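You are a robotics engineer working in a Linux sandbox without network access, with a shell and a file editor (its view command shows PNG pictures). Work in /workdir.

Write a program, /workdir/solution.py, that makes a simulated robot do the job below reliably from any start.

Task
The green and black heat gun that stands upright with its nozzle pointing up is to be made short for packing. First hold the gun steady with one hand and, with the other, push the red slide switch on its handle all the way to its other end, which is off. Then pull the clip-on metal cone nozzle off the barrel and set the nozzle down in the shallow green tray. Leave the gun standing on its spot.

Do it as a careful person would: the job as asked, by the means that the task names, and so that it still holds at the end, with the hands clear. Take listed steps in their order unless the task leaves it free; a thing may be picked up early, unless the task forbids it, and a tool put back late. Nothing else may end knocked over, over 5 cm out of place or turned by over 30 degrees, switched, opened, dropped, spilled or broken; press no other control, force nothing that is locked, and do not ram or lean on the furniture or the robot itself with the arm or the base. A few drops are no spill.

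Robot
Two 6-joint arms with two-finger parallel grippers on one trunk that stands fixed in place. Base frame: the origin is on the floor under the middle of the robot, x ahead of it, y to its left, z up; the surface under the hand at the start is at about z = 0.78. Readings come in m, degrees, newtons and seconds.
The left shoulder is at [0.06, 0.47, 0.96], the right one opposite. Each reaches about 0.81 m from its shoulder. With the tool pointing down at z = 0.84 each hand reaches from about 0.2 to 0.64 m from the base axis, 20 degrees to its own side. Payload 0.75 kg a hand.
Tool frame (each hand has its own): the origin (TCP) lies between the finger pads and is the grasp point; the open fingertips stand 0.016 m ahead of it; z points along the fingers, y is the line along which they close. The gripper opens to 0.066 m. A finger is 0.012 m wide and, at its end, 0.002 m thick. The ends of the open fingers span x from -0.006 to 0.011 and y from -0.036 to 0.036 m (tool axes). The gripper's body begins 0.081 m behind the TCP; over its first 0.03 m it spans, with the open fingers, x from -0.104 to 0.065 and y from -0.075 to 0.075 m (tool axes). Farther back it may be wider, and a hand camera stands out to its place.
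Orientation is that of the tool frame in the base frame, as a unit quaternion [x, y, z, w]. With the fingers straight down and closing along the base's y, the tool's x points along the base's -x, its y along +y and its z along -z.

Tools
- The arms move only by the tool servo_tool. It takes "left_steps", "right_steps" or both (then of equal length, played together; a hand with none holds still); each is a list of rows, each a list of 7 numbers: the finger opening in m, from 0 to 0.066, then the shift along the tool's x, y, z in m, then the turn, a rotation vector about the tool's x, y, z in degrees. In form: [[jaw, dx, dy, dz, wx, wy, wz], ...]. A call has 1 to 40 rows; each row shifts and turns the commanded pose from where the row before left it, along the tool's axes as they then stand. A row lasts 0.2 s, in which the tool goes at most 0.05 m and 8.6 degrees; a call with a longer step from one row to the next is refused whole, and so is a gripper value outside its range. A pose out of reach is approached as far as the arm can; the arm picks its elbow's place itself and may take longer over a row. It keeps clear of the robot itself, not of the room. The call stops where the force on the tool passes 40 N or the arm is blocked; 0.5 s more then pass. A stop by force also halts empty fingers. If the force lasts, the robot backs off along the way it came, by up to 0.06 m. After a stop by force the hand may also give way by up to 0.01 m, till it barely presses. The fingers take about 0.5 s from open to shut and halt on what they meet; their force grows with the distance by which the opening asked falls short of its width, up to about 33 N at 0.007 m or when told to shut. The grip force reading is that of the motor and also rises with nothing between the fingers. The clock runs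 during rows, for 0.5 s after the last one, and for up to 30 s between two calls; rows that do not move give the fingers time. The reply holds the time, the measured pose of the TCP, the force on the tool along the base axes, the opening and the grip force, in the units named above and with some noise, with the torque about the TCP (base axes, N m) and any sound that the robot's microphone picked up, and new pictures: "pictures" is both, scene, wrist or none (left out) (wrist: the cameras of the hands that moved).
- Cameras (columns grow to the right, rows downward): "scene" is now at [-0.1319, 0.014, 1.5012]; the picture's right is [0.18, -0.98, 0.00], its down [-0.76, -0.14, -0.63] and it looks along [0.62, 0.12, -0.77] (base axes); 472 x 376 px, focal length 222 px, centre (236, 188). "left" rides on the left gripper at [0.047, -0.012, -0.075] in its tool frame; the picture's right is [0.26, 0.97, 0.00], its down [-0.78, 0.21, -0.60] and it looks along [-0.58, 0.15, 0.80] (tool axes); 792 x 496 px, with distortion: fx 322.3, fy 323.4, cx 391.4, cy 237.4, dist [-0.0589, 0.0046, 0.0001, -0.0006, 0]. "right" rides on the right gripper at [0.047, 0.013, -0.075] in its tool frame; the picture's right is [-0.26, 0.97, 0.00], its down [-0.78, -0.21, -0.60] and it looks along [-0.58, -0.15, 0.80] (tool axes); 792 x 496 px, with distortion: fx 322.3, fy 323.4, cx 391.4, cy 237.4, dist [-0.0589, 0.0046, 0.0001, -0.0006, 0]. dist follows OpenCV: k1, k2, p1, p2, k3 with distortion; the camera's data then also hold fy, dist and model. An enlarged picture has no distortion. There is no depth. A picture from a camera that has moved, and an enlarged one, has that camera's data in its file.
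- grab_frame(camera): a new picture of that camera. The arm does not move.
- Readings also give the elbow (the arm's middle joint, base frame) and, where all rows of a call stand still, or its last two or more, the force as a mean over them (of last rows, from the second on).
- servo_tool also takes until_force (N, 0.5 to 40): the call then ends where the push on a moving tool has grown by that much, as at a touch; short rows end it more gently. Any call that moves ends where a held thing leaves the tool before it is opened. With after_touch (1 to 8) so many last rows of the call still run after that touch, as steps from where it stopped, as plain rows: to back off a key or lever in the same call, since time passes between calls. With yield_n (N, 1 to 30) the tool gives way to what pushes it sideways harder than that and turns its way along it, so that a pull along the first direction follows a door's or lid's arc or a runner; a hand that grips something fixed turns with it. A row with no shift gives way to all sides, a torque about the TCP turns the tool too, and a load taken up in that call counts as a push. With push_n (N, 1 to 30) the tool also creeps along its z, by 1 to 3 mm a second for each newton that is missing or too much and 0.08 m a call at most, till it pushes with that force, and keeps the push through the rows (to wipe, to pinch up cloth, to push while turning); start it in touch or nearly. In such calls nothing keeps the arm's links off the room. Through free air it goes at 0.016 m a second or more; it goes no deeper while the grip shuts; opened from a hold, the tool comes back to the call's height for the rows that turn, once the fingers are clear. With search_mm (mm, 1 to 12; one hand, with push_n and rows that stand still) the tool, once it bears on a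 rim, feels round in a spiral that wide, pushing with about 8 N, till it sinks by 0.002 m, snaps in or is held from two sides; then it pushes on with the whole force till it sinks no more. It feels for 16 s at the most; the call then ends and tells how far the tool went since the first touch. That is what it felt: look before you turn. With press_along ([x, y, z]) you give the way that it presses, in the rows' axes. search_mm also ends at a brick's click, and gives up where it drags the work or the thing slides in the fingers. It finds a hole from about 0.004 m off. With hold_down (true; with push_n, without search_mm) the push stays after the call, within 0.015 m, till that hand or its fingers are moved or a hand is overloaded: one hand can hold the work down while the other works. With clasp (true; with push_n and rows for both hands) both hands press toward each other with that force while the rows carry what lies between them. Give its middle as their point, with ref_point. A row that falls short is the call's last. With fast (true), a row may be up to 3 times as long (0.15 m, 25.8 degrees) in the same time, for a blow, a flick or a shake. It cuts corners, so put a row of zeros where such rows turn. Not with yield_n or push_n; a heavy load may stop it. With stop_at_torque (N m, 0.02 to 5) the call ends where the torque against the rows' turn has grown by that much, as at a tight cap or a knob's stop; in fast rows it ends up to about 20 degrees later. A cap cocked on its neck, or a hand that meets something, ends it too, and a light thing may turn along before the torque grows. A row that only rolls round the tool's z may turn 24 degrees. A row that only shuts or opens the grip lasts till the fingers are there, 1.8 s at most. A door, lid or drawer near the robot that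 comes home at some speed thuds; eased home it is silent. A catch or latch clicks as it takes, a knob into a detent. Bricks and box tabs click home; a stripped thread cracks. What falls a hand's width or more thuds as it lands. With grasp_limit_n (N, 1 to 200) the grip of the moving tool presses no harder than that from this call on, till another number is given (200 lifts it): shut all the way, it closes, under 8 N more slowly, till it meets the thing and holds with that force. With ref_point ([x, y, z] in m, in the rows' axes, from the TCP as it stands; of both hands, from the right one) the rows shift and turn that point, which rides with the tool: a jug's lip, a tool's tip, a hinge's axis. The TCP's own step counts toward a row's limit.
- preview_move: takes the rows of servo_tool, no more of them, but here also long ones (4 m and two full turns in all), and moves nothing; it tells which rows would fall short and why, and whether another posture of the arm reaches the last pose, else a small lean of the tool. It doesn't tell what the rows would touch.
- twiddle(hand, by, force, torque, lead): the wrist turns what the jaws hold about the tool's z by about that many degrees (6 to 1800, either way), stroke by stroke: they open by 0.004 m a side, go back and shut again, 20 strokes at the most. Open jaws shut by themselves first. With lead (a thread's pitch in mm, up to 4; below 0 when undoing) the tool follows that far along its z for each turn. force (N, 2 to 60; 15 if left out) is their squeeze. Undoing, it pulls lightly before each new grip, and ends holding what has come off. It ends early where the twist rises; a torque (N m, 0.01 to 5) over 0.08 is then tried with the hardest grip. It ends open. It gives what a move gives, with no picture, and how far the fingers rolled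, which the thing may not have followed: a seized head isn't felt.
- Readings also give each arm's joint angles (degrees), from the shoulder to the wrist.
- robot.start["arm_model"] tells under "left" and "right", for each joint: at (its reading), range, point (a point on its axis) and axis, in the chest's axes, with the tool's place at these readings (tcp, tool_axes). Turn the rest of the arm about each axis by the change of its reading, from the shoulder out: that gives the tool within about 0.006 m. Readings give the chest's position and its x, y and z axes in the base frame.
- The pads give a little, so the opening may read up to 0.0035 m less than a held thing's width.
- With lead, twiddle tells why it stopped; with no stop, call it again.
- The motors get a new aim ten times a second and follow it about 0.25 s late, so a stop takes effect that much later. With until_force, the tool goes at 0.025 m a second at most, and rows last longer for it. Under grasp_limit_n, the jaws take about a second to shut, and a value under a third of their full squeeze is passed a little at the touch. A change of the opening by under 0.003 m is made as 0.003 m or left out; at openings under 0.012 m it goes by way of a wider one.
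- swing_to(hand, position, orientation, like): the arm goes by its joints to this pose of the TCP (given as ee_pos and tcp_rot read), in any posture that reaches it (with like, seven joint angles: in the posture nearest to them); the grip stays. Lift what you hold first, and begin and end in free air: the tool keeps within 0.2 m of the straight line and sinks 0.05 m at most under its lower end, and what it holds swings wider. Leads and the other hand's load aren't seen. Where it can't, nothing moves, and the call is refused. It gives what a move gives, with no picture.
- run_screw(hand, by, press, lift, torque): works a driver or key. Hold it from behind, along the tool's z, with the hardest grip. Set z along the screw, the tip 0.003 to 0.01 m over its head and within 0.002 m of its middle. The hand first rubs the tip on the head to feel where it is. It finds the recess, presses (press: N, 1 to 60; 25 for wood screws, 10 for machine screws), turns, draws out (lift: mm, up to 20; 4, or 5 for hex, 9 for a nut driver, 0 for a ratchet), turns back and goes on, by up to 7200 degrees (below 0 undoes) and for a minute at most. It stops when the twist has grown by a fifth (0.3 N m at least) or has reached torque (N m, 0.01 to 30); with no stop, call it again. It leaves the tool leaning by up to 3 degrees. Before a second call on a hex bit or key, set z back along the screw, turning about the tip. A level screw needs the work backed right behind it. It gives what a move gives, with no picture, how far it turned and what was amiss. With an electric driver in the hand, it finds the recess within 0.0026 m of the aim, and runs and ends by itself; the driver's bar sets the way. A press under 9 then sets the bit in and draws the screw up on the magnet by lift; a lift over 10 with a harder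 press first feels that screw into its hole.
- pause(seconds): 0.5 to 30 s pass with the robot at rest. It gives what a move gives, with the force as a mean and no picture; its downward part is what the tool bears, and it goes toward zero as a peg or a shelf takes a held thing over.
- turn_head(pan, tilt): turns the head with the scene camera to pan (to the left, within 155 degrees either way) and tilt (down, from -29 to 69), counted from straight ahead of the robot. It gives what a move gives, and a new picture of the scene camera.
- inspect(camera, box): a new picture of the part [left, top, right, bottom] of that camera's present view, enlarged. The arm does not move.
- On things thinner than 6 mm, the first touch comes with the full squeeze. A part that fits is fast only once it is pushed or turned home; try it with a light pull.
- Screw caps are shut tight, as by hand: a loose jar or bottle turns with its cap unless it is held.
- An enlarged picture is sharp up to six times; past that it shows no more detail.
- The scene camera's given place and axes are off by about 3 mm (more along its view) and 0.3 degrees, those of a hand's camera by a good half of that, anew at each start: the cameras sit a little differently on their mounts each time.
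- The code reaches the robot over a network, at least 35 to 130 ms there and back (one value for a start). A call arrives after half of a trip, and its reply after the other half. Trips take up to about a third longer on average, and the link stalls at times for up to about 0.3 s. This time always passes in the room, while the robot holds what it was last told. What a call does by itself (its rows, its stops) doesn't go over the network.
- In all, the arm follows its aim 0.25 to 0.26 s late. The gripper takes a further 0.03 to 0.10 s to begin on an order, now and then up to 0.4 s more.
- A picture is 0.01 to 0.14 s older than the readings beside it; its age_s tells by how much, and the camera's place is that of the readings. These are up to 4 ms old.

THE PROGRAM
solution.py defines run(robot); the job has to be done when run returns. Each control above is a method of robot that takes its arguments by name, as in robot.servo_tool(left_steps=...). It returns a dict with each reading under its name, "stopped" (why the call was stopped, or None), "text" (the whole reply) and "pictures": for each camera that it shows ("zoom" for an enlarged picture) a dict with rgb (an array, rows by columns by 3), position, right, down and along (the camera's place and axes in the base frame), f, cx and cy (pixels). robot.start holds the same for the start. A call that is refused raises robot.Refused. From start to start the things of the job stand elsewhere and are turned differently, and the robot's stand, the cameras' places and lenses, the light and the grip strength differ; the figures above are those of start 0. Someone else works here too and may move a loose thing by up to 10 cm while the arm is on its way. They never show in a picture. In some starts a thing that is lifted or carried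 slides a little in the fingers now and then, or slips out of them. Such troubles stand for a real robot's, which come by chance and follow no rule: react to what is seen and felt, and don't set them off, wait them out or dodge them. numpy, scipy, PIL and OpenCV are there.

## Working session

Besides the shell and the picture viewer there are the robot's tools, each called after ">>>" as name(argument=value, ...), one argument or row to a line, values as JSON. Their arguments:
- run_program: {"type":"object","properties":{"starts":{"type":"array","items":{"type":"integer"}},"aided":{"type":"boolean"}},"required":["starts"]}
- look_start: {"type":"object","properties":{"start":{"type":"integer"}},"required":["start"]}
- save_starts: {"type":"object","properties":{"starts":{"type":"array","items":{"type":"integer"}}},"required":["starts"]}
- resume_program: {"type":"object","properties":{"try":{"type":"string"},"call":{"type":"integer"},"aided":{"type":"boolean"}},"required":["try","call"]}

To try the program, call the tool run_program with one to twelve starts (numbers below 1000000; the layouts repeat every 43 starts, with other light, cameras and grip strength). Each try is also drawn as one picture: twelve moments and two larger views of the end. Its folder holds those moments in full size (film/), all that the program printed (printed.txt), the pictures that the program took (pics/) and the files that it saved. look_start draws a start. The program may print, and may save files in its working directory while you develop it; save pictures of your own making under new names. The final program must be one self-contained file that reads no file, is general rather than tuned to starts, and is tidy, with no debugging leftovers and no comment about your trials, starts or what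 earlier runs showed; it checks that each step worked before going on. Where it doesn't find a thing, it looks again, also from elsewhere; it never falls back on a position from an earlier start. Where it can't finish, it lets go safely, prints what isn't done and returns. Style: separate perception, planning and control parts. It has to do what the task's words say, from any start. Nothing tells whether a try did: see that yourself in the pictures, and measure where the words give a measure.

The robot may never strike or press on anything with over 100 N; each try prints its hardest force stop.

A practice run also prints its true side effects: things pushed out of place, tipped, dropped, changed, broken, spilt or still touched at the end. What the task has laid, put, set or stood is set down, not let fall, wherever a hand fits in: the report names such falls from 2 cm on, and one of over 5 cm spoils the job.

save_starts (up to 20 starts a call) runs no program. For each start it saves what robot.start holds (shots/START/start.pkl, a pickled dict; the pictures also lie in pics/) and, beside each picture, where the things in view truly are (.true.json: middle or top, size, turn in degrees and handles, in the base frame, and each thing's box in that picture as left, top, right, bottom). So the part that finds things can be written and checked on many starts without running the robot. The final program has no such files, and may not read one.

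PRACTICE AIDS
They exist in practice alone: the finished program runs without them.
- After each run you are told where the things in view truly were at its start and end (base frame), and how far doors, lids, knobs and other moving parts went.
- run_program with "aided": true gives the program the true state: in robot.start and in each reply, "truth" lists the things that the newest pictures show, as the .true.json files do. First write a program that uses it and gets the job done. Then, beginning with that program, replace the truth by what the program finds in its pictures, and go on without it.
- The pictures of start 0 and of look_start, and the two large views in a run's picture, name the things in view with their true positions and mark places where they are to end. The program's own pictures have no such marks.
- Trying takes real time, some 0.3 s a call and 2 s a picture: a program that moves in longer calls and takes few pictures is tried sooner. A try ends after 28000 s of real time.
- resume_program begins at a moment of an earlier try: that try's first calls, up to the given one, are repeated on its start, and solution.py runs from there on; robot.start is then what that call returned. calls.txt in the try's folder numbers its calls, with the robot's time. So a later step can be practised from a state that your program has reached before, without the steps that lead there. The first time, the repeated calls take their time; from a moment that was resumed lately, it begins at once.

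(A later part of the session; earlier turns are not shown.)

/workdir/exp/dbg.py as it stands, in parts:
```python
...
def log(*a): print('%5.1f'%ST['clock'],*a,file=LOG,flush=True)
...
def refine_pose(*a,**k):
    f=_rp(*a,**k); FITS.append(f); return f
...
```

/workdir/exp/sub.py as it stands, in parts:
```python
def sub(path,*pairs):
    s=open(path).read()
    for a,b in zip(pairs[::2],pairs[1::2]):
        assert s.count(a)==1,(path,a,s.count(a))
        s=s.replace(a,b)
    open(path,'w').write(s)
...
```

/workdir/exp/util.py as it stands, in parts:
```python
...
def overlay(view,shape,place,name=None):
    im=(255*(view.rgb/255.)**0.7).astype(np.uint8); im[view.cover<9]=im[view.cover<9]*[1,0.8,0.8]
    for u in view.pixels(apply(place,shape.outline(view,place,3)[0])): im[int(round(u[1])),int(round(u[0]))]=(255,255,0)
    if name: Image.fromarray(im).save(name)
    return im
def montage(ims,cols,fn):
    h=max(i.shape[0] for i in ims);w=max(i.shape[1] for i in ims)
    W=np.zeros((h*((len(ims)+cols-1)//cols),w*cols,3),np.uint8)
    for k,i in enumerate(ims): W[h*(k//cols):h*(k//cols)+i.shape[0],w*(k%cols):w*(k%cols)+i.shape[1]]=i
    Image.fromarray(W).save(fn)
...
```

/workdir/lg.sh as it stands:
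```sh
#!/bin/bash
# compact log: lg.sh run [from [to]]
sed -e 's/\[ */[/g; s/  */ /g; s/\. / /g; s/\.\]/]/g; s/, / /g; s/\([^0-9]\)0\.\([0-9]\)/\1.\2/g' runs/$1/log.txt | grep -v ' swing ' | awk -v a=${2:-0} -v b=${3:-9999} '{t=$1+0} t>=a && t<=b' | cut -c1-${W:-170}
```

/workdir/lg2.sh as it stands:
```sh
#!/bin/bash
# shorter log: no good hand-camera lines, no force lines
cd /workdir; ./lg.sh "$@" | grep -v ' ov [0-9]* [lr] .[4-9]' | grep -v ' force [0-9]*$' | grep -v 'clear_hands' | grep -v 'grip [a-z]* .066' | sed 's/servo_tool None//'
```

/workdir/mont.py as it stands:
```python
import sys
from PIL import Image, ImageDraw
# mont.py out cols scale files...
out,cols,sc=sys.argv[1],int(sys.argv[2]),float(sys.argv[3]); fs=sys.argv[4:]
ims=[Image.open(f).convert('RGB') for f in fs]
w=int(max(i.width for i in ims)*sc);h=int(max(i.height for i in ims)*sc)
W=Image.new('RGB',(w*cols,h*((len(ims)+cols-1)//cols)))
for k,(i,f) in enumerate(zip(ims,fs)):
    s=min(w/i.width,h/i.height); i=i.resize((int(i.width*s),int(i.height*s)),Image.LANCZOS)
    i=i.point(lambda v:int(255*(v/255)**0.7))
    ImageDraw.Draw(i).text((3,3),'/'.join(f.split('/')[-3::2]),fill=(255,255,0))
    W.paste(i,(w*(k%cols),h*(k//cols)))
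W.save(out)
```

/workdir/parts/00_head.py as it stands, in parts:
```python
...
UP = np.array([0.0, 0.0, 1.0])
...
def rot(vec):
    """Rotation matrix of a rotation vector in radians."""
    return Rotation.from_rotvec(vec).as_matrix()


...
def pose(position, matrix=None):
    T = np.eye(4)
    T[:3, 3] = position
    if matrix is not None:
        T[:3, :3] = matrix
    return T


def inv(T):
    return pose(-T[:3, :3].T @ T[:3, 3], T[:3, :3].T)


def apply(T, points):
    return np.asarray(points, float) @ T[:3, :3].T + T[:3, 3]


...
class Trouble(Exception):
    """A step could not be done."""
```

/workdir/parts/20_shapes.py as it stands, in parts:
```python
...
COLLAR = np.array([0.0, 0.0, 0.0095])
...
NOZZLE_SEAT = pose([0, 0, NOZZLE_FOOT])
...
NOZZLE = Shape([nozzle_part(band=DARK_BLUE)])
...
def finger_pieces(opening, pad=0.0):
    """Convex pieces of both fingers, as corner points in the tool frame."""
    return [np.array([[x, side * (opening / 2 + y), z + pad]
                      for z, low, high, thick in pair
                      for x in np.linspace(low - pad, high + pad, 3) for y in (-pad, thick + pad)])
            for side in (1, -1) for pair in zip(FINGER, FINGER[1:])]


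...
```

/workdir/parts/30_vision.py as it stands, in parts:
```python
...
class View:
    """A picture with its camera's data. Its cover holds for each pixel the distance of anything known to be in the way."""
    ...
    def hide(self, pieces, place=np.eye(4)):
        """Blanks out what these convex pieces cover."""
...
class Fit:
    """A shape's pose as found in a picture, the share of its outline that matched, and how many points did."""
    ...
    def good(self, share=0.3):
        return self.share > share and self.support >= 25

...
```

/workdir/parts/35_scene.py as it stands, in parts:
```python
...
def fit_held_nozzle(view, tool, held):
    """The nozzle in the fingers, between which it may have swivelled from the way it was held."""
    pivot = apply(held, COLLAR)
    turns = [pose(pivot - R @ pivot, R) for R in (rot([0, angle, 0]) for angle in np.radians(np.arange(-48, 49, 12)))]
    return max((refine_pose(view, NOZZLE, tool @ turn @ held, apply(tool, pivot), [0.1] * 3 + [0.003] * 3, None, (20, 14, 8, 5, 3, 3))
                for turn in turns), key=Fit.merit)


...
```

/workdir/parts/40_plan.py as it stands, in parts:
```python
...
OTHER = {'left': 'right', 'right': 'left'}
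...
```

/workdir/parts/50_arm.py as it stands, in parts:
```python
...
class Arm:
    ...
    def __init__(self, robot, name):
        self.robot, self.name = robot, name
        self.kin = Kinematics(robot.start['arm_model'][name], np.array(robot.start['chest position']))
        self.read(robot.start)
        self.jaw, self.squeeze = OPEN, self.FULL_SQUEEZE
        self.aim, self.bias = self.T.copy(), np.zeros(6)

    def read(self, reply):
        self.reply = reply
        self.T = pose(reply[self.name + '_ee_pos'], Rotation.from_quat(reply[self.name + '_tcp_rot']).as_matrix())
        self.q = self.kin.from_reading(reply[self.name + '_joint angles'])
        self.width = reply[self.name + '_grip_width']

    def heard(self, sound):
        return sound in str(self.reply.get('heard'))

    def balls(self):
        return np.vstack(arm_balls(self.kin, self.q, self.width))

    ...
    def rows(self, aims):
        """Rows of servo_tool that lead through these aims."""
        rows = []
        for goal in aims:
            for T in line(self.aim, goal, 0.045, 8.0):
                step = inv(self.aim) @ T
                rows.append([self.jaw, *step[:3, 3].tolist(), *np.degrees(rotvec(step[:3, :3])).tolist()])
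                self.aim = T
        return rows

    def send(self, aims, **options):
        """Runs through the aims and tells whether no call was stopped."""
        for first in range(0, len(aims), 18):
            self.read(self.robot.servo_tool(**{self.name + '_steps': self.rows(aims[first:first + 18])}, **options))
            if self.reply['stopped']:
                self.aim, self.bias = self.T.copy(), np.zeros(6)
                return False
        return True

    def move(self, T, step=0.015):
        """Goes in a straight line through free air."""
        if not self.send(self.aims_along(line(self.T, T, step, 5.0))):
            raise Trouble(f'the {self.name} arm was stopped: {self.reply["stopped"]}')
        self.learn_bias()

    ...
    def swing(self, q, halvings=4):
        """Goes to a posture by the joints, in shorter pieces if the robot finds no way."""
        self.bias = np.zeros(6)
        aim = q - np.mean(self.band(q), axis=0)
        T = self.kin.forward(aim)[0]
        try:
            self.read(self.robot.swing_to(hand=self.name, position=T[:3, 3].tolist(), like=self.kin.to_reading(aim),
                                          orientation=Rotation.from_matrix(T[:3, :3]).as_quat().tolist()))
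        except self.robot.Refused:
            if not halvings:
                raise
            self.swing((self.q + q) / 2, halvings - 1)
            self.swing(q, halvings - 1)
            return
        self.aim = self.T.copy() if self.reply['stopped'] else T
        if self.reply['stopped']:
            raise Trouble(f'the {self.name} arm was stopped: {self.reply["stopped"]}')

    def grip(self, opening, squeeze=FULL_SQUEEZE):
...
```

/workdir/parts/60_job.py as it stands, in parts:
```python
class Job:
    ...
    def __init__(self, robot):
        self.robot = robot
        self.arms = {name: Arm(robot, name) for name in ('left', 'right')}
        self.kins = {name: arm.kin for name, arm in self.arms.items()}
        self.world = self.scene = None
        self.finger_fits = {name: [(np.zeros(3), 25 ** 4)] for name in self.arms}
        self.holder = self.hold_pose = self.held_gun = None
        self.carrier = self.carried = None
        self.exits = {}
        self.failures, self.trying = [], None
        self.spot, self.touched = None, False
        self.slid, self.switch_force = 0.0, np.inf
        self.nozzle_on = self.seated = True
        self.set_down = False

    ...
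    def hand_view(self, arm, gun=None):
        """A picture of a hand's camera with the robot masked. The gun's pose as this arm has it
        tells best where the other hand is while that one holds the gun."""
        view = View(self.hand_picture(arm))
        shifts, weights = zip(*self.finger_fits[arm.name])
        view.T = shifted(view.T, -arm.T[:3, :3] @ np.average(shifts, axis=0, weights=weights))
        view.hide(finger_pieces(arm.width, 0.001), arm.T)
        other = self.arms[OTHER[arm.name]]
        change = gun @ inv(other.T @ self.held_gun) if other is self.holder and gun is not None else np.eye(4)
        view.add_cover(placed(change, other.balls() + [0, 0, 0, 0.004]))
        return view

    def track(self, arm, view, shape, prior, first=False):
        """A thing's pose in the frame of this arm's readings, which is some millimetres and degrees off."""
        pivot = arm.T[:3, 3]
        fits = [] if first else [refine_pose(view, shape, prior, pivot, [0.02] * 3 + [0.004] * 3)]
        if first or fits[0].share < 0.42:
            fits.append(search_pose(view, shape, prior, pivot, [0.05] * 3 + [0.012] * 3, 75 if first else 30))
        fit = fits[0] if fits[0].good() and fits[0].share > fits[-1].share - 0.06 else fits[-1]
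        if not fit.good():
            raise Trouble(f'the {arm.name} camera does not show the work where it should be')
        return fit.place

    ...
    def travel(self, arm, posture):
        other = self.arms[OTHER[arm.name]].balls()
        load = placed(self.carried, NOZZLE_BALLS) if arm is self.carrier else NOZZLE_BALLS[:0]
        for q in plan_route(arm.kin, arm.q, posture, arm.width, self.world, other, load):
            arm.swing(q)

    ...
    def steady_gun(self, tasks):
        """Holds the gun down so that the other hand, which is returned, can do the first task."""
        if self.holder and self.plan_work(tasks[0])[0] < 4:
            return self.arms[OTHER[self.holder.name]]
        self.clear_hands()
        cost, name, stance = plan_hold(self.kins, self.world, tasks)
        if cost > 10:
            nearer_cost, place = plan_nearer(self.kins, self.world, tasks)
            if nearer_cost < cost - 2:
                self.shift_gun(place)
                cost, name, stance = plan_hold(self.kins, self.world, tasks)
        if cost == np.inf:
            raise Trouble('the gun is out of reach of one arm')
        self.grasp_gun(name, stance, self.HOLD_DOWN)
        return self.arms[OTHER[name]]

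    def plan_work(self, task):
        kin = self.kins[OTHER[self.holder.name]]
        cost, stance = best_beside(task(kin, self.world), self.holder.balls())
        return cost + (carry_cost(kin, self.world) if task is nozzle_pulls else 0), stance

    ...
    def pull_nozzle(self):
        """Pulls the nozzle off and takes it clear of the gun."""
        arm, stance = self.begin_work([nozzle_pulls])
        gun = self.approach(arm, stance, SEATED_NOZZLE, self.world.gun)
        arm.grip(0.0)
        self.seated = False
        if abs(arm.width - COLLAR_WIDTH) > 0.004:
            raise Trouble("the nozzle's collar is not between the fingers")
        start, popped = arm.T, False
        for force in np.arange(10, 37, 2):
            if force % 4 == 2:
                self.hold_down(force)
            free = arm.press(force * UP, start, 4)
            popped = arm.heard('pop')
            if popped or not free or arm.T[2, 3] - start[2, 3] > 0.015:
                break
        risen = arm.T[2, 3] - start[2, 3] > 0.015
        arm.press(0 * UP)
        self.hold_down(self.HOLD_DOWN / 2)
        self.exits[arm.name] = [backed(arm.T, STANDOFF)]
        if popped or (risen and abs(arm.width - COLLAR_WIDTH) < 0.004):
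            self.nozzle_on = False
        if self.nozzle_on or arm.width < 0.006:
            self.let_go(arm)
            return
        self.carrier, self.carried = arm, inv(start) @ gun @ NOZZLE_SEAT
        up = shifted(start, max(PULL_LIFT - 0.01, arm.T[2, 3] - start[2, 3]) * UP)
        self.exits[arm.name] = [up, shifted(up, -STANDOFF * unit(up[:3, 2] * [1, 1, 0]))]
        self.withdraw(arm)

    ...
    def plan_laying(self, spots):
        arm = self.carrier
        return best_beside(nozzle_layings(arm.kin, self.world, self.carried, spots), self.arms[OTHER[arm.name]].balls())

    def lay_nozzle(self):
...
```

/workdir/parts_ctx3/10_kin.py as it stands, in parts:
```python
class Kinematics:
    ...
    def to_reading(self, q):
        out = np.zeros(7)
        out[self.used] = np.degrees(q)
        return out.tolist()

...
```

```bash
cd /workdir && W=190 ./lg2.sh 030_start10 88 160 | grep -v 'fingers'; echo; W=190 ./lg2.sh 030_start19 76 92;  echo; W=190 ./lg2.sh 030_start27 105 140
```

```text
 88.4 press right [-0 -0 -18] z .9628 [2 -1 18] .0569 g[.392 -.138 .906] y-112.0 t0 sw.0 n[.453 -.162 1.048] t3
 89.8 press left [0 0 18] z 1.0267 [-5 7 -18] .0389 g[.392 -.138 .906] y-112.0 t0 sw.0 n[.453 -.162 1.048] t3
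 91.1 press left [0 0 20] z 1.0283 [-2 5 -20] .0389 g[.392 -.138 .906] y-112.0 t0 sw.0 n[.453 -.162 1.048] t3
 92.1 press right [-0 -0 -22] z .9627 [4 -3 23] .0569 g[.392 -.138 .906] y-112.0 t0 sw.0 n[.453 -.162 1.048] t3
 93.4 press left [0 0 22] z 1.0286 [-7 9 -23] .0388 g[.392 -.138 .906] y-112.0 t0 sw.0 n[.453 -.162 1.048] t4
 94.8 press left [0 0 24] z 1.0295 [-1 0 -24] .0386 g[.392 -.138 .906] y-112.0 t0 sw.0 n[.453 -.162 1.049] t4
 95.7 press right [-0 -0 -26] z .9627 [4 1 23] .0569 g[.391 -.139 .906] y-112.0 t0 sw.0 n[.453 -.162 1.049] t4
 97.1 press left [0 0 26] z 1.0298 [-2 -1 -26] .0386 g[.391 -.139 .906] y-112.0 t0 sw.0 n[.453 -.162 1.049] t5
 98.5 ! 105 servo_tool stopped in row 4 (left hand): the force on the tool passed its limit at 40 N (the readings are from after the stop); the commanded pose is now the measured one pop
 98.5 press left [0 0 28] z 1.0484 [7 -12 -25] .0385 g[.391 -.139 .906] y-112.0 t0 sw.0 n[.456 -.162 1.067] t7
 99.6 press left [0 0 0] z 1.0495 [2 -2 -5] .0385 g[.391 -.139 .906] y-112.0 t0 sw.0 n[.455 -.162 1.068] t7
100.5 press right [-0 -0 -5] z .9704 [-0 0 -18] .0569 g[.398 -.139 .913] y-114.0 t2 sw.0 n[.455 -.162 1.071] t7
104.6 lay_nozzle call 109
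104.6 held ov 32 .71 95 tilt 3 [9.5 -.7 1.9] z 1.0762 g[.401 -.138 .918] y-114.0 t3 sw.0 n[.426 -.062 1.094] t1
104.6 laying 4.2 4.2(az-83 p40 r0) q[26 51 73 66 45 -102] [-.0542 -.0271 .022 ]
111.8 held ov 33 .74 103 tilt 42 [9 -.3 3.4] z .8797 g[.402 -.138 .921] y-114.0 t3 sw.0 n[.552 .081 .897] t38
127.1 touched True [.546 .0855 .7903] .0368 g[.403 -.138 .924] y-114.0 t4 sw.0 n[.555 .096 .814] t0
127.1 held ov 34 .77 126 tilt 6 [11 .1 -1.1] z .7903 g[.403 -.138 .924] y-114.0 t4 sw.0 n[.555 .096 .814] t0
128.3 press left [0 0 0] z .7905 [-6 2 0] .0368 g[.403 -.138 .924] y-114.0 t4 sw.0 n[.555 .096 .814] t0
130.6 press left [0 0 0] z .7908 [4 -2 -2] .0658 g[.404 -.138 .925] y-114.0 t4 sw.0 n[.555 .096 .814] t0
136.0 press right [0 0 0] z .9841 [2 2 -17] .0569 g[.404 -.138 .926] y-114.0 t5 sw.0 n[.555 .096 .814] t0
137.0 press right [0 0 0] z 1.0039 [0 2 -17] .0569 g[.418 -.144 .945] y-116.0 t8 sw.0 n[.555 .096 .814] t0
146.2 survey call 143
147.3 scene ov 35 .71 139 [.4919 -.1489] yaw 246.3 g[.432 -.12 .906] y-113.0 t0 sw.0007 n[.555 .096 .814] t0
147.3 find_nozzle call 145
147.3 nozzle ov 36 .75 80 [.5558 .0924 .8143] [0 .0002 1 ] g[.432 -.12 .906] y-113.0 t0 sw.0007 n[.555 .096 .814] t0
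147.3 return_gun call 147
147.3 survey call 147
150.2 scene ov 37 .70 136 [.4921 -.1489] yaw 246.4 g[.432 -.12 .906] y-113.0 t0 sw.0007 n[.555 .096 .814] t0
150.2 shift_gun call 149
150.2 approach right .0(az37 p12 r0) q[37 18 121 0 -37 0]

 89.1 ov 32 l .32 64 4 [-.9 .6 -.2] [.3 -.9 -0 ] F [18 -11 -5] 
 90.4 TROUBLE the left camera does not show the work where it should be g[.476 -.026 .906] y-80.0 t0 sw.0 n[.54 -.016 1.046] t0
 90.4 ov 33 l .27 52 4 [-.5 -.4 .2] [.2 -.9 -.3] F [20 -12 -3] 
 91.7 press left [0 0 0] z 1.0381 [-2 0 -2] .0657 g[.476 -.027 .906] y-80.0 t0 sw.0 n[.54 -.016 1.046] t0

105.7 press right [-0 -0 -10] z .9593 [2 -1 9] .0567 g[.328 -.195 .906] y-34.0 t0 sw.0 n[.364 -.141 1.047] t0
107.8 press left [0 0 10] z 1.0372 [1 -1 -5] .0384 g[.328 -.196 .906] y-34.0 t0 sw.0 n[.366 -.141 1.05] t2
109.1 press left [0 0 12] z 1.0372 [2 -2 -5] .0384 g[.328 -.196 .906] y-34.0 t0 sw.0 n[.366 -.141 1.05] t2
110.2 press right [-0 -0 -14] z .9596 [-2 -3 12] .0567 g[.328 -.196 .906] y-34.0 t0 sw.0 n[.365 -.141 1.05] t2
111.7 press left [0 0 14] z 1.0412 [-4 6 -9] .0384 g[.328 -.196 .906] y-34.0 t0 sw.0 n[.366 -.142 1.054] t3
112.7 press left [0 0 0] z 1.0418 [-5 8 -1] .0384 g[.328 -.196 .906] y-34.0 t0 sw.0 n[.366 -.142 1.055] t3
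113.6 press right [-0 -0 -5] z .9595 [-1 -6 6] .0567 g[.329 -.196 .906] y-34.0 t0 sw.0 n[.367 -.142 1.055] t3
115.0 ! 109  pop
118.0 lay_nozzle call 110
118.0 held ov 34 .40 52 tilt 6 [2.9 .2 4.6] z 1.0705 g[.329 -.195 .906] y-34.0 t0 sw.0 n[.371 -.04 1.083] t3
118.0 laying 2.4 2.4(az5 p40 r-0) q[41 24 135 64 -38 -25] [.0484 -.0246 .0208]
124.5 held ov 35 .39 58 tilt 24 [9.1 -1.3 5.8] z .8651 g[.329 -.195 .906] y-34.0 t0 sw.0 n[.437 .301 .867] t37
139.6 touched True [.4328 .2952 .802 ] .0387 g[.329 -.195 .906] y-34.0 t0 sw.0 n[.428 .298 .814] t0
139.6 held ov 36 .82 146 tilt 4 [10.8 -1.1 2.4] z .8020 g[.329 -.195 .906] y-34.0 t0 sw.0 n[.428 .298 .814] t0
```

```bash
cd /workdir && grep -h ' ! ' runs/*/log.txt | grep -v ' None ' | sed 's/^.* ! [0-9]* //; s/row [0-9]*/row N/' | sort | uniq -c | sort -rn | cut -c1-260 | head; W=190 ./lg.sh 030_start19 60 91; python3 mont.py /tmp/m.png 3 0.6 runs/030_start19/ov0{28,30,31,32,33}.jpg runs/030_start27/ov035.jpg
```

```text
      2 servo_tool stopped in row N (right hand): the force on the tool passed its limit at 40 N (the readings are from after the stop); the commanded pose is now the measured one None
      1 servo_tool stopped in row N (left hand): the held thing left the tool; the commanded pose is now the measured one None
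      1 servo_tool stopped in row N (left hand): the force on the tool passed its limit at 40 N (the readings are from after the stop); the commanded pose is now the measured one pop
 60.2 ov 22 l .39 78 4 [-.5 1.3 -.3] [-.3 -.1 .7] F [-2 -1 0] g[.476 -.026 .906] y-80.0 t0 sw.0027 n[.54 -.016 1.046] t0
 60.2 force 16
 61.7 ! 64 servo_tool None click
 61.7 ov 23 l .45 85 1 [-.5 .5 .2] [-.3 -.2 .4] F [-5 0 0] g[.476 -.026 .906] y-80.0 t0 sw-.0 n[.54 -.016 1.046] t0
 61.7 force 16
 63.1 ov 24 l .41 77 4 [.1 .1 -.3] [0 0 -0] F [-5 -1 -0] g[.476 -.026 .906] y-80.0 t0 sw-.0 n[.54 -.016 1.046] t0
 63.1 switch seen None g[.476 -.026 .906] y-80.0 t0 sw-.0 n[.54 -.016 1.046] t0
 63.1 force 20
 64.6 ov 25 l .45 86 1 [-.1 .1 -.1] [-0 -0 -0] F [-10 4 1] g[.476 -.026 .906] y-80.0 t0 sw-.0 n[.54 -.016 1.046] t0
 64.6 switch seen None g[.476 -.026 .906] y-80.0 t0 sw-.0 n[.54 -.016 1.046] t0
 64.6 pushed .0205
 68.9 ov 26 l .47 71 1 [6.5 -.2 -.3] [.6 -1.1 -1.8] F [9 -9 -8] 
 68.9 switch seen .017 g[.476 -.026 .906] y-80.0 t0 sw.0 n[.54 -.016 1.046] t0
 68.9 pull_nozzle call 72
 68.9 approach left 1.3(az-75 p8 r0) q[34 35 68 -88 -41 80]
 70.8 grip left .066 .0657 .1 g[.476 -.026 .906] y-80.0 t0 sw.0 n[.54 -.016 1.046] t0
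 70.8 fingers [-1.1 -1.7 .3] 23
 74.5 fingers [-1.1 -2.2 .1] 60
 74.5 grip left .066 .0657 .1 g[.476 -.026 .906] y-80.0 t0 sw.0 n[.54 -.016 1.046] t0
 75.7 ov 27 l .53 73 3 [11.8 1.3 10.9] [-2.1 1.6 1 ] F [-15 6 0] 
 77.7 ov 28 l .57 84 1 [-2.8 3.3 -1.1] [.4 .3 -.2] F [-15 10 0] 
 79.2 ov 29 l .59 94 1 [-1.9 2 -1.8] [-.5 -.5 -.2] F [-16 11 1] 
 83.6 ov 30 l .56 99 1 [.2 .1 -.4] [-.4 -0 -0 ] F [6 -3 -7] 
 87.9 ov 31 l .40 82 4 [-1.1 .8 -1.8] [.8 .3 0 ] F [19 -14 -3] 
 89.1 ov 32 l .32 64 4 [-.9 .6 -.2] [.3 -.9 -0 ] F [18 -11 -5] 
 90.4 TROUBLE the left camera does not show the work where it should be g[.476 -.026 .906] y-80.0 t0 sw.0 n[.54 -.016 1.046] t0
 90.4 ov 33 l .27 52 4 [-.5 -.4 .2] [.2 -.9 -.3] F [20 -12 -3] 
 90.4 clear_hands call 97
```

View /tmp/m.png

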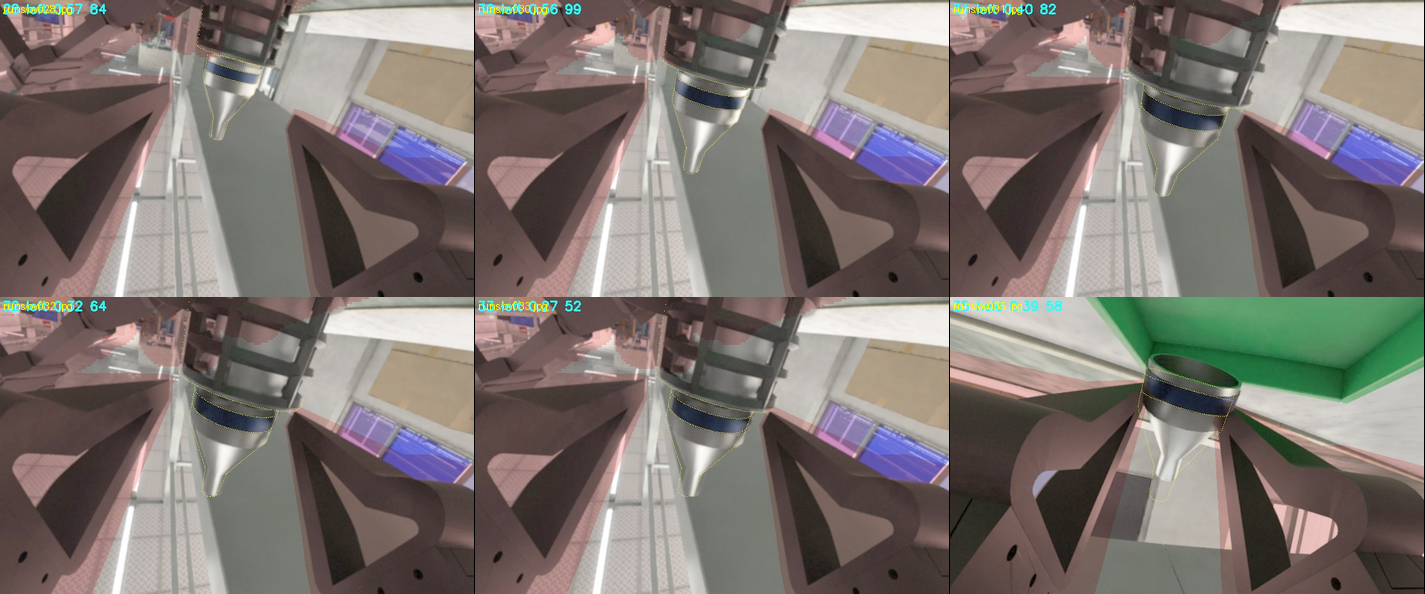

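```bash
cd /workdir && cat exp/lib.py; sed -n 1,25p exp/t19.py; ls runs/030_start27/pics | tail -12; grep -c . runs/030_start27/calls.txt; grep -n 'held ov' runs/0{27,28,30}*/log.txt | awk '{print $1,$5,$6,$7,$9,$NF}' | tr '\n' ';' | sed 's/runs\///g; s/\/log.txt:[0-9]*:[0-9.]*//g'
```

```text
import glob,pickle,json,sys,os,time
_src=''.join(open(f).read() for f in sorted(glob.glob('/workdir/parts/*.py')))
exec(compile(_src,'parts','exec'))
exec(open('/workdir/exp/util.py').read())
exec(open('exp/lib.py').read())
def load(p):
    d=json.load(open(p.replace('.png','.json'))); d['rgb']=np.array(Image.open(p).convert('RGB')); return d
def hand_pics(run):
    return sorted(glob.glob(f'runs/{run}/pics/*_left.png')+glob.glob(f'runs/{run}/pics/*_right.png'))
def views_of(run):
    vs=pickle.load(open(f'runs/{run}/views.pkl','rb')); pics=hand_pics(run); pos=np.array([json.load(open(p.replace('.png','.json')))['position'] for p in pics]); last=-1
    for v in vs:
        d=np.linalg.norm(pos-v['T'][:3,3],axis=1); d[:last+1]=9; last=int(np.argmax(d<0.0003)); 
        view=View(load(pics[last])); view.hide(finger_pieces(v['width'],0.001),v['hand']); yield v,view
if __name__=='__main__':
  ims=[]
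  for run in sys.argv[1:]:
    for v,view in views_of(run):
        if abs(apply(inv(v['prior']),v['hand'][:3,3])[2]-0.28)<0.06 and v['name']=='left':
            piv=v['hand'][:3,3]
            f=search_pose(view,SEATED_NOZZLE,v['prior'],piv,[0.05]*3+[0.012]*3,75 if v['first'] else 30)
            c=[0,0,.244]; print(run,v['n'],v['first'],'%.2f'%f.share,f.support,np.round(1000*(apply(f.place,c)-apply(v['place'],c)),1),np.round(np.degrees(f.place[:2,2]),1),np.round(np.degrees(v['place'][:2,2]),1))
            ims.append(overlay(view,SEATED_NOZZLE,f.place)[0:330,230:560])
  montage(ims[:20],5,'m1.png')
168_scene.json
168_scene.png
169_zoom.json
169_zoom.png
170_zoom.json
170_zoom.png
171_zoom.json
171_zoom.png
172_scene.json
172_scene.png
173_zoom.json
173_zoom.png
149
027_start5 32 0.72 100 2 t0;027_start5 0.82 111 tilt [5.6 t38;027_start5 0.76 103 tilt [ t34;027_start5 0.68 108 tilt [ t1;028_start0 33 0.80 105 1 t1;028_start0 0.83 109 tilt [3.8 t24;028_start0 0.81 108 tilt [4.2 t22;028_start1 0.67 86 tilt [ t2;028_start1 0.75 95 tilt [ t34;028_start1 0.76 109 tilt [ t8;028_start12 0.74 99 tilt [5.5 t1;028_start12 0.76 100 tilt [ t42;028_start12 0.66 86 tilt [ t42;028_start12 0.73 104 tilt [ t11;028_start14 0.70 98 tilt [ t0;028_start14 0.81 114 tilt [ t20;028_start14 0.81 124 tilt [ t5;028_start6 0.86 108 tilt [2.8 t1;028_start6 0.82 103 tilt [ t29;028_start6 0.79 104 tilt [ t6;028_start8 0.79 119 tilt [4.8 t3;028_start8 0.66 104 tilt [9. t7;028_start8 0.74 119 tilt [9.6 t6;030_start10 0.71 95 tilt [ t1;030_start10 0.74 103 tilt [ t38;030_start10 0.77 126 tilt [11. t0;030_start18 0.69 85 tilt [ t1;030_start18 0.76 103 tilt [10.4 t37;030_start18 0.77 103 tilt [10. t35;030_start18 0.77 116 tilt [ t0;030_start19 0.55 79 tilt [ t1;030_start19 0.66 100 tilt [ t14;030_start19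 0.58 96 tilt [ t0;030_start20 0.76 109 tilt [3. t1;030_start20 0.81 116 tilt [ t9;030_start20 0.86 125 tilt [ t8;030_start22 0.75 107 tilt [7.8 t1;030_start22 0.74 102 tilt [ t37;030_start22 0.78 107 tilt [8. t36;030_start22 0.66 106 tilt [ t1;030_start25 31 0.71 114 3 t0;030_start25 0.71 114 tilt [4.6 t12;030_start25 0.74 118 tilt [5.3 t11;030_start27 0.40 52 tilt [2.9 t3;030_start27 0.39 58 tilt [ t37;030_start27 0.82 146 tilt [10.8 t0;030_start57 0.70 101 tilt [ t2;030_start57 0.73 105 tilt [ t23;030_start57 0.66 95 tilt [ t18;
```

```bash
cd /workdir && cat > exp/t31.py <<'P'
exec(open('exp/lib.py').read())
def load(p):
    d=json.load(open(p.replace('.png','.json'))); d['rgb']=np.array(Image.open(p).convert('RGB')); return d
def helds(run):
    """(view, tool, prior) of the last hand pictures of a run"""
    n=open(f'runs/{run}/log.txt').read().count('held ov')
    vs=pickle.load(open(f'runs/{run}/views.pkl','rb'))
    v=[v for v in vs if v['on'] and abs(apply(inv(v['place']),v['hand'][:3,3])[2]-0.25)<0.02][-1]
    mount=inv(v['hand'])@v['T']; prior=inv(v['hand'])@v['place']@NOZZLE_SEAT
    pics=sorted(glob.glob(f"runs/{run}/pics/*_{v['name']}.png")); pos=np.array([json.load(open(p.replace('.png','.json')))['position'] for p in pics])
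    i=int(np.argmin(np.linalg.norm(pos-v['T'][:3,3],axis=1)))
    while np.linalg.norm(pos[i+1]-pos[i])<0.01: i+=1
    for p in pics[i+1:i+1+n]:
        view=View(load(p)); view.T=mount; view.hide(finger_pieces(0.0387,0.001)); yield view,prior
def fit2(view,tool,held,shifts):
    pivot = apply(held, COLLAR)
    turns = [pose(pivot + s - R @ pivot, R) for R in (rot([0, angle, 0]) for angle in np.radians(np.arange(-48, 49, 12))) for s in shifts]
    return max((refine_pose(view, NOZZLE, tool @ turn @ held, apply(tool@turn, pivot), [0.1] * 3 + [0.003] * 3, None, (20, 14, 8, 5, 3, 3))
                for turn in turns), key=Fit.merit)
if __name__=='__main__':
  ims=[]
  for run in sys.argv[1:]:
    for view,prior in helds(run):
        out=[]
        for shifts in ([np.zeros(3)],[np.zeros(3),-0.008*prior[:3,2]]):
            t=time.time(); f=fit2(view,np.eye(4),prior,shifts); z=f.place[:3,2]
            out.append('%.2f %d sw%.0f %s'%(f.share,f.support,np.degrees(np.arctan2(-z[2],-z[0])),np.round(1000*apply(f.place,COLLAR),1)))
        print(run,np.round(1000*apply(prior,COLLAR),1),*out,'%.1fs'%(time.time()-t),sep=' | ')
        ims.append(overlay(view,NOZZLE,f.place)[30:380,230:560])
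  montage(ims[:12],6,'m1.png')
P
python3 exp/t31.py 030_start27 030_start19 030_start10 030_start18; cat exp/util.py | head -20
```

```text
030_start27 | [ 3.4 -0.6  5.7] | 0.39 52 sw12 [3.1 0.5 4.9] | 0.73 117 sw6 [13.2  0.2  6. ] | 0.2s
030_start27 | [ 3.4 -0.6  5.7] | 0.37 58 sw17 [ 8.6 -1.   5.8] | 0.78 126 sw3 [13.7  0.   6.3] | 0.2s
030_start27 | [ 3.4 -0.6  5.7] | 0.76 133 sw36 [10.8 -0.5  2.4] | 0.76 135 sw36 [10.8 -0.5  2.3] | 0.2s
030_start19 | [3.3 1.  6.2] | 0.59 85 sw31 [ 5.  -1.   4.8] | 0.59 85 sw31 [ 5.  -1.   4.8] | 0.2s
030_start19 | [3.3 1.  6.2] | 0.67 100 sw32 [ 6.7 -0.6  6.9] | 0.69 105 sw31 [ 6.7 -0.5  6.9] | 0.2s
030_start19 | [3.3 1.  6.2] | 0.55 91 sw46 [ 6.7 -0.8  5.3] | 0.62 100 sw44 [ 6.6 -0.7  7.3] | 0.2s
030_start10 | [5.7 1.  6.3] | 0.72 98 sw-0 [ 9.2 -0.5  2.3] | 0.72 98 sw-0 [ 9.2 -0.5  2.3] | 0.2s
030_start10 | [5.7 1.  6.3] | 0.76 104 sw-2 [8.7 0.4 4.1] | 0.76 104 sw-2 [8.7 0.4 4.1] | 0.2s
030_start10 | [5.7 1.  6.3] | 0.71 120 sw34 [10.2  0.2 -0.5] | 0.71 120 sw34 [10.2  0.2 -0.5] | 0.2s
030_start18 | [6.  0.8 6.1] | 0.70 92 sw1 [ 6.9 -0.9  4.4] | 0.70 92 sw1 [ 6.9 -0.9  4.4] | 0.2s
030_start18 | [6.  0.8 6.1] | 0.73 98 sw-2 [9.9 0.  7. ] | 0.73 98 sw-2 [9.9 0.  7. ] | 0.2s
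030_start18 | [6.  0.8 6.1] | 0.75 101 sw-0 [ 9.6 -0.2  7.1] | 0.75 101 sw-0 [ 9.6 -0.2  7.1] | 0.2s
030_start18 | [6.  0.8 6.1] | 0.76 116 sw35 [ 6.9 -0.   3.7] | 0.76 116 sw35 [ 6.9 -0.   3.7] | 0.2s

np.set_printoptions(precision=4, suppress=True, linewidth=200)
from PIL import Image
def truth_of(reply):
    return {th['name']+('T' if 'top' in th else ''):th for th in reply.get('truth',[])}
def gun_truth(reply):
    tr=truth_of(reply); g=tr['standing heat gun']; yaw=np.radians(g['yaw']-90); R=rot([0,0,yaw])
    if 'clip-on cone nozzle' in tr: n=tr['clip-on cone nozzle']['centre']
    else: n=np.array(g['centre'])-0.065*R[:,0]
    return pose([n[0],n[1],0.78],R)
def tstr(reply):
    tr=truth_of(reply); g=tr.get('standing heat gun',{}); n=tr.get('clip-on cone nozzle',{})
    return f"gun {g.get('centre')} y{g.get('yaw')} t{g.get('tilt')} sw {tr.get('standing heat gun switch',{}).get('now')} noz {n.get('centre')} t{n.get('tilt')}"
def overlay(view,shape,place,name=None):
    im=(255*(view.rgb/255.)**0.7).astype(np.uint8); im[view.cover<9]=im[view.cover<9]*[1,0.8,0.8]
    for u in view.pixels(apply(place,shape.outline(view,place,3)[0])): im[int(round(u[1])),int(round(u[0]))]=(255,255,0)
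    if name: Image.fromarray(im).save(name)
    return im
def montage(ims,cols,fn):
    h=max(i.shape[0] for i in ims);w=max(i.shape[1] for i in ims)
```

```bash
cd /workdir && python3 - <<'P'
exec(open('exp/sub.py').read())
sub('parts/30_vision.py','''    """The nozzle in the fingers, between which it may have swivelled from the way it was held."""
    pivot = apply(held, COLLAR)
    turns = [pose(pivot - R @ pivot, R) for R in (rot([0, angle, 0]) for angle in np.radians(np.arange(-48, 49, 12)))]
    return max((refine_pose(view, NOZZLE, tool @ turn @ held, apply(tool, pivot), [0.1] * 3 + [0.003] * 3, None, (20, 14, 8, 5, 3, 3))
                for turn in turns), key=Fit.merit)
''','''    """The nozzle in the fingers, between which it may have slid or swivelled from the way it was held."""
    fits = []
    for angle, slid in itertools.product(np.radians(np.arange(-48, 49, 12)), (0, 0.005, 0.01)):
        collar, turn = apply(held, COLLAR - slid * UP), rot([0, angle, 0]) @ held[:3, :3]
        fits.append(refine_pose(view, NOZZLE, tool @ pose(collar - turn @ COLLAR, turn), apply(tool, collar),
                                [0.1] * 3 + [0.003] * 3, reaches=(20, 14, 8, 5, 3, 3)))
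    return max(fits, key=Fit.merit)
''')
sub('parts/50_arm.py','''        self.read(robot.start)
''','''        self.partner = None
        self.read(robot.start)
''','''    def heard(self, sound):''','''    def take(self, reply):
        """Takes in the reply to a move. A stop leaves both arms aimed at where they are."""
        for arm in (self, self.partner):
            arm.read(reply)
            if reply['stopped']:
                arm.aim, arm.bias = arm.T.copy(), np.zeros(6)

    def heard(self, sound):''','''            self.read(self.robot.servo_tool(**{self.name + '_steps': self.rows(aims[first:first + 18])}, **options))
            if self.reply['stopped']:
                self.aim, self.bias = self.T.copy(), np.zeros(6)
''','''            self.take(self.robot.servo_tool(**{self.name + '_steps': self.rows(aims[first:first + 18])}, **options))
            if self.reply['stopped']:
''','''            self.read(self.robot.swing_to(hand=self.name, position=T[:3, 3].tolist(), like=self.kin.to_reading(aim),
                                          orientation=Rotation.from_matrix(T[:3, :3]).as_quat().tolist()))
''','''            reply = self.robot.swing_to(hand=self.name, position=T[:3, 3].tolist(), like=self.kin.to_reading(aim),
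                                        orientation=Rotation.from_matrix(T[:3, :3]).as_quat().tolist())
''','''        self.aim = self.T.copy() if self.reply['stopped'] else T
        if self.reply['stopped']:
            raise Trouble(f'the {self.name} arm was stopped: {self.reply["stopped"]}')
''','''        self.aim = T
        self.take(reply)
        if reply['stopped']:
            raise Trouble(f'the {self.name} arm was stopped: {reply["stopped"]}')
''')
sub('parts/60_job.py','''        self.kins = {name: arm.kin''','''        for name, arm in self.arms.items():
            arm.partner = self.arms[OTHER[name]]
        self.kins = {name: arm.kin''',
'''        if not fit.good():
            raise Trouble(f'the {arm.name} camera''','''        if not fit.good(0.3 if first else 0.22):
            raise Trouble(f'the {arm.name} camera''',
'''        fit = fits[0] if fits[0].good() and fits[0].share''','''        fit = fits[0] if fits[0].share''',
'''        other = self.arms[OTHER[arm.name]]
        change''','''        other = arm.partner
        change''',
'''        other = self.arms[OTHER[arm.name]].balls()
''','''        other = arm.partner.balls()
''','''return self.arms[OTHER[self.holder.name]]''','''return self.holder.partner''',
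'''        return self.arms[OTHER[name]]

''','''        return self.holder.partner

''','''        kin = self.kins[OTHER[self.holder.name]]
''','''        kin = self.holder.partner.kin
''','''self.arms[OTHER[arm.name]].balls())
''','''arm.partner.balls())
''','''            if popped or not free or arm.T[2, 3] - start[2, 3] > 0.015:
                break
        risen = arm.T[2, 3] - start[2, 3] > 0.015
''','''            risen = arm.T[2, 3] - start[2, 3] > 0.03
            if popped or risen or not free:
                break
''','''        start, popped = arm.T, False
''','''        start = arm.T
''')
P
./dev.sh; grep -n 'OTHER' parts/*.py; python3 - <<'P'
import pickle
print([k for k in pickle.load(open('/workdir/shots/0/start.pkl','rb'))])
P
```

```text
parts/40_plan.py:12:OTHER = {'left': 'right', 'right': 'left'}
parts/40_plan.py:244:        ways = [task(kins[OTHER[name]], world) for task in tasks]
parts/40_plan.py:246:            costs = [best_beside(stances, np.vstack(hold.balls[0]))[0] + (carry_cost(kins[OTHER[name]], world)
parts/60_job.py:114:        other = self.arms[OTHER[arm.name]]
parts/60_job.py:133:        other = self.arms[OTHER[arm.name]].balls()
parts/60_job.py:240:            return self.arms[OTHER[self.holder.name]]
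parts/60_job.py:251:        return self.arms[OTHER[name]]
parts/60_job.py:254:        kin = self.kins[OTHER[self.holder.name]]
parts/60_job.py:362:        return best_beside(nozzle_layings(arm.kin, self.world, self.carried, spots), self.arms[OTHER[arm.name]].balls())
['stopped', 'text', 'clock', 'left_ee_pos', 'left_tcp_rot', 'left_contact_force', 'left_ft_torque', 'left_grip_width', 'left_grip_force', 'left_joint angles', 'left_elbow', 'right_ee_pos', 'right_tcp_rot', 'right_contact_force', 'right_ft_torque', 'right_grip_width', 'right_grip_force', 'right_joint angles', 'right_elbow', 'chest position', 'chest axes', 'head pan, tilt', 'pictures', 'arm_model']Traceback (most recent call last):
  File "<stdin>", line 2, in <module>
  File "<string>", line 4, in sub
AssertionError: ('parts/30_vision.py', '    """The nozzle in the fingers, between which it may have swivelled from the way it was held."""\n    pivot = apply(held, COLLAR)\n    turns = [pose(pivot - R @ pivot, R) for R in (rot([0, angle, 0]) for angle in np.radians(np.arange(-48, 49, 12)))]\n    return max((refine_pose(view, NOZZLE, tool @ turn @ held, apply(tool, pivot), [0.1] * 3 + [0.003] * 3, None, (20, 14, 8, 5, 3, 3))\n                for turn in turns), key=Fit.merit)\n', 0)
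```

>>> run_program(
  starts=[10],
  aided=true,
)

```text
start 10: the program ran to its end; ended at 190 s after 185 calls; force stops 1, the hardest at 40 N; side effects: none; picture: runs/031_start10/film.png
truly, at the start (base frame, m): standing heat gun middle [0.389, -0.134, 0.906], turned -112.0 degrees; standing heat gun switch middle [0.379, -0.13, 0.868], slid to 0.016 (shut 0.0, open 0.016); clip-on cone nozzle middle [0.449, -0.159, 1.046], turned -112.0 degrees; passed tray top [0.524, 0.144, 0.784], turned -100.0 degrees
truly, at the end (base frame, m): standing heat gun middle [0.389, -0.134, 0.906], turned -112.0 degrees; standing heat gun switch middle [0.393, -0.135, 0.874], slid to 0.0 (shut 0.0, open 0.016); clip-on cone nozzle middle [0.546, 0.108, 0.814], turned -124.0 degrees; passed tray top [0.525, 0.146, 0.784], turned -99.0 degrees
truly, parts that move: standing heat gun switch slides from 0 (shut) to 16 (open) mm: 16 at the start, -0 to 16 on the way, 0 at the end
```

```bash
cd /workdir && python3 - <<'P'
exec(open('exp/sub.py').read())
sub('parts/35_scene.py','''    """The nozzle in the fingers, between which it may have swivelled from the way it was held."""
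    pivot = apply(held, COLLAR)
    turns = [pose(pivot - R @ pivot, R) for R in (rot([0, angle, 0]) for angle in np.radians(np.arange(-48, 49, 12)))]
    return max((refine_pose(view, NOZZLE, tool @ turn @ held, apply(tool, pivot), [0.1] * 3 + [0.003] * 3, None, (20, 14, 8, 5, 3, 3))
                for turn in turns), key=Fit.merit)
''','''    """The nozzle in the fingers, between which it may have slid or swivelled from the way it was held."""
    fits = []
    for angle, slid in itertools.product(np.radians(np.arange(-48, 49, 12)), (0, 0.005, 0.01)):
        collar, turn = apply(held, COLLAR - slid * UP), rot([0, angle, 0]) @ held[:3, :3]
        fits.append(refine_pose(view, NOZZLE, tool @ pose(collar - turn @ COLLAR, turn), apply(tool, collar),
                                [0.1] * 3 + [0.003] * 3, reaches=(20, 14, 8, 5, 3, 3)))
    return max(fits, key=Fit.merit)
''')
sub('parts/50_arm.py','''        self.read(robot.start)
''','''        self.partner = None
        self.read(robot.start)
''','''    def heard(self, sound):''','''    def take(self, reply):
        """Takes in the reply to a move. A stop leaves both arms aimed at where they are."""
        for arm in (self, self.partner):
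            arm.read(reply)
            if reply['stopped']:
                arm.aim, arm.bias = arm.T.copy(), np.zeros(6)

    def heard(self, sound):''','''            self.read(self.robot.servo_tool(**{self.name + '_steps': self.rows(aims[first:first + 18])}, **options))
            if self.reply['stopped']:
                self.aim, self.bias = self.T.copy(), np.zeros(6)
''','''            self.take(self.robot.servo_tool(**{self.name + '_steps': self.rows(aims[first:first + 18])}, **options))
            if self.reply['stopped']:
''','''            self.read(self.robot.swing_to(hand=self.name, position=T[:3, 3].tolist(), like=self.kin.to_reading(aim),
                                          orientation=Rotation.from_matrix(T[:3, :3]).as_quat().tolist()))
''','''            reply = self.robot.swing_to(hand=self.name, position=T[:3, 3].tolist(), like=self.kin.to_reading(aim),
                                        orientation=Rotation.from_matrix(T[:3, :3]).as_quat().tolist())
''','''        self.aim = self.T.copy() if self.reply['stopped'] else T
        if self.reply['stopped']:
            raise Trouble(f'the {self.name} arm was stopped: {self.reply["stopped"]}')
''','''        self.aim = T
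        self.take(reply)
        if reply['stopped']:
            raise Trouble(f'the {self.name} arm was stopped: {reply["stopped"]}')
''')
sub('parts/60_job.py','''        self.kins = {name: arm.kin''','''        for name, arm in self.arms.items():
            arm.partner = self.arms[OTHER[name]]
        self.kins = {name: arm.kin''',
'''        fit = fits[0] if fits[0].good() and fits[0].share > fits[-1].share - 0.06 else fits[-1]
        if not fit.good():
''','''        fit = fits[0] if fits[0].good(least) and fits[0].share > fits[-1].share - 0.06 else fits[-1]
        if not fit.good(least):
''','''        pivot = arm.T[:3, 3]
''','''        pivot, least = arm.T[:3, 3], 0.3 if first else 0.22
''',
'''        other = self.arms[OTHER[arm.name]]
        change''','''        other = arm.partner
        change''',
'''        other = self.arms[OTHER[arm.name]].balls()
''','''        other = arm.partner.balls()
''','''return self.arms[OTHER[self.holder.name]]''','''return self.holder.partner''',
'''        return self.arms[OTHER[name]]

''','''        return self.holder.partner

''','''        kin = self.kins[OTHER[self.holder.name]]
''','''        kin = self.holder.partner.kin
''','''self.arms[OTHER[arm.name]].balls())
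''','''arm.partner.balls())
''','''            if popped or not free or arm.T[2, 3] - start[2, 3] > 0.015:
                break
        risen = arm.T[2, 3] - start[2, 3] > 0.015
''','''            risen = arm.T[2, 3] - start[2, 3] > 0.03
            if popped or risen or not free:
                break
''','''        start, popped = arm.T, False
''','''        start = arm.T
''')
P
./dev.sh; grep -n 'OTHER' parts/*.py; python3 rep.py 031
```

```text
parts/40_plan.py:12:OTHER = {'left': 'right', 'right': 'left'}
parts/40_plan.py:244:        ways = [task(kins[OTHER[name]], world) for task in tasks]
parts/40_plan.py:246:            costs = [best_beside(stances, np.vstack(hold.balls[0]))[0] + (carry_cost(kins[OTHER[name]], world)
parts/60_job.py:12:            arm.partner = self.arms[OTHER[name]]
031_start10 R0.4 L0.1 c0 c0 p14/F11 L3.3 <91.2 STOP stopped in row 4 (left hand): the force on the tool passed its limit at 40 N (the readings> t4/2 t43/39 T t41/36 t6/0 SHIFT R0.0 T end190.0
```

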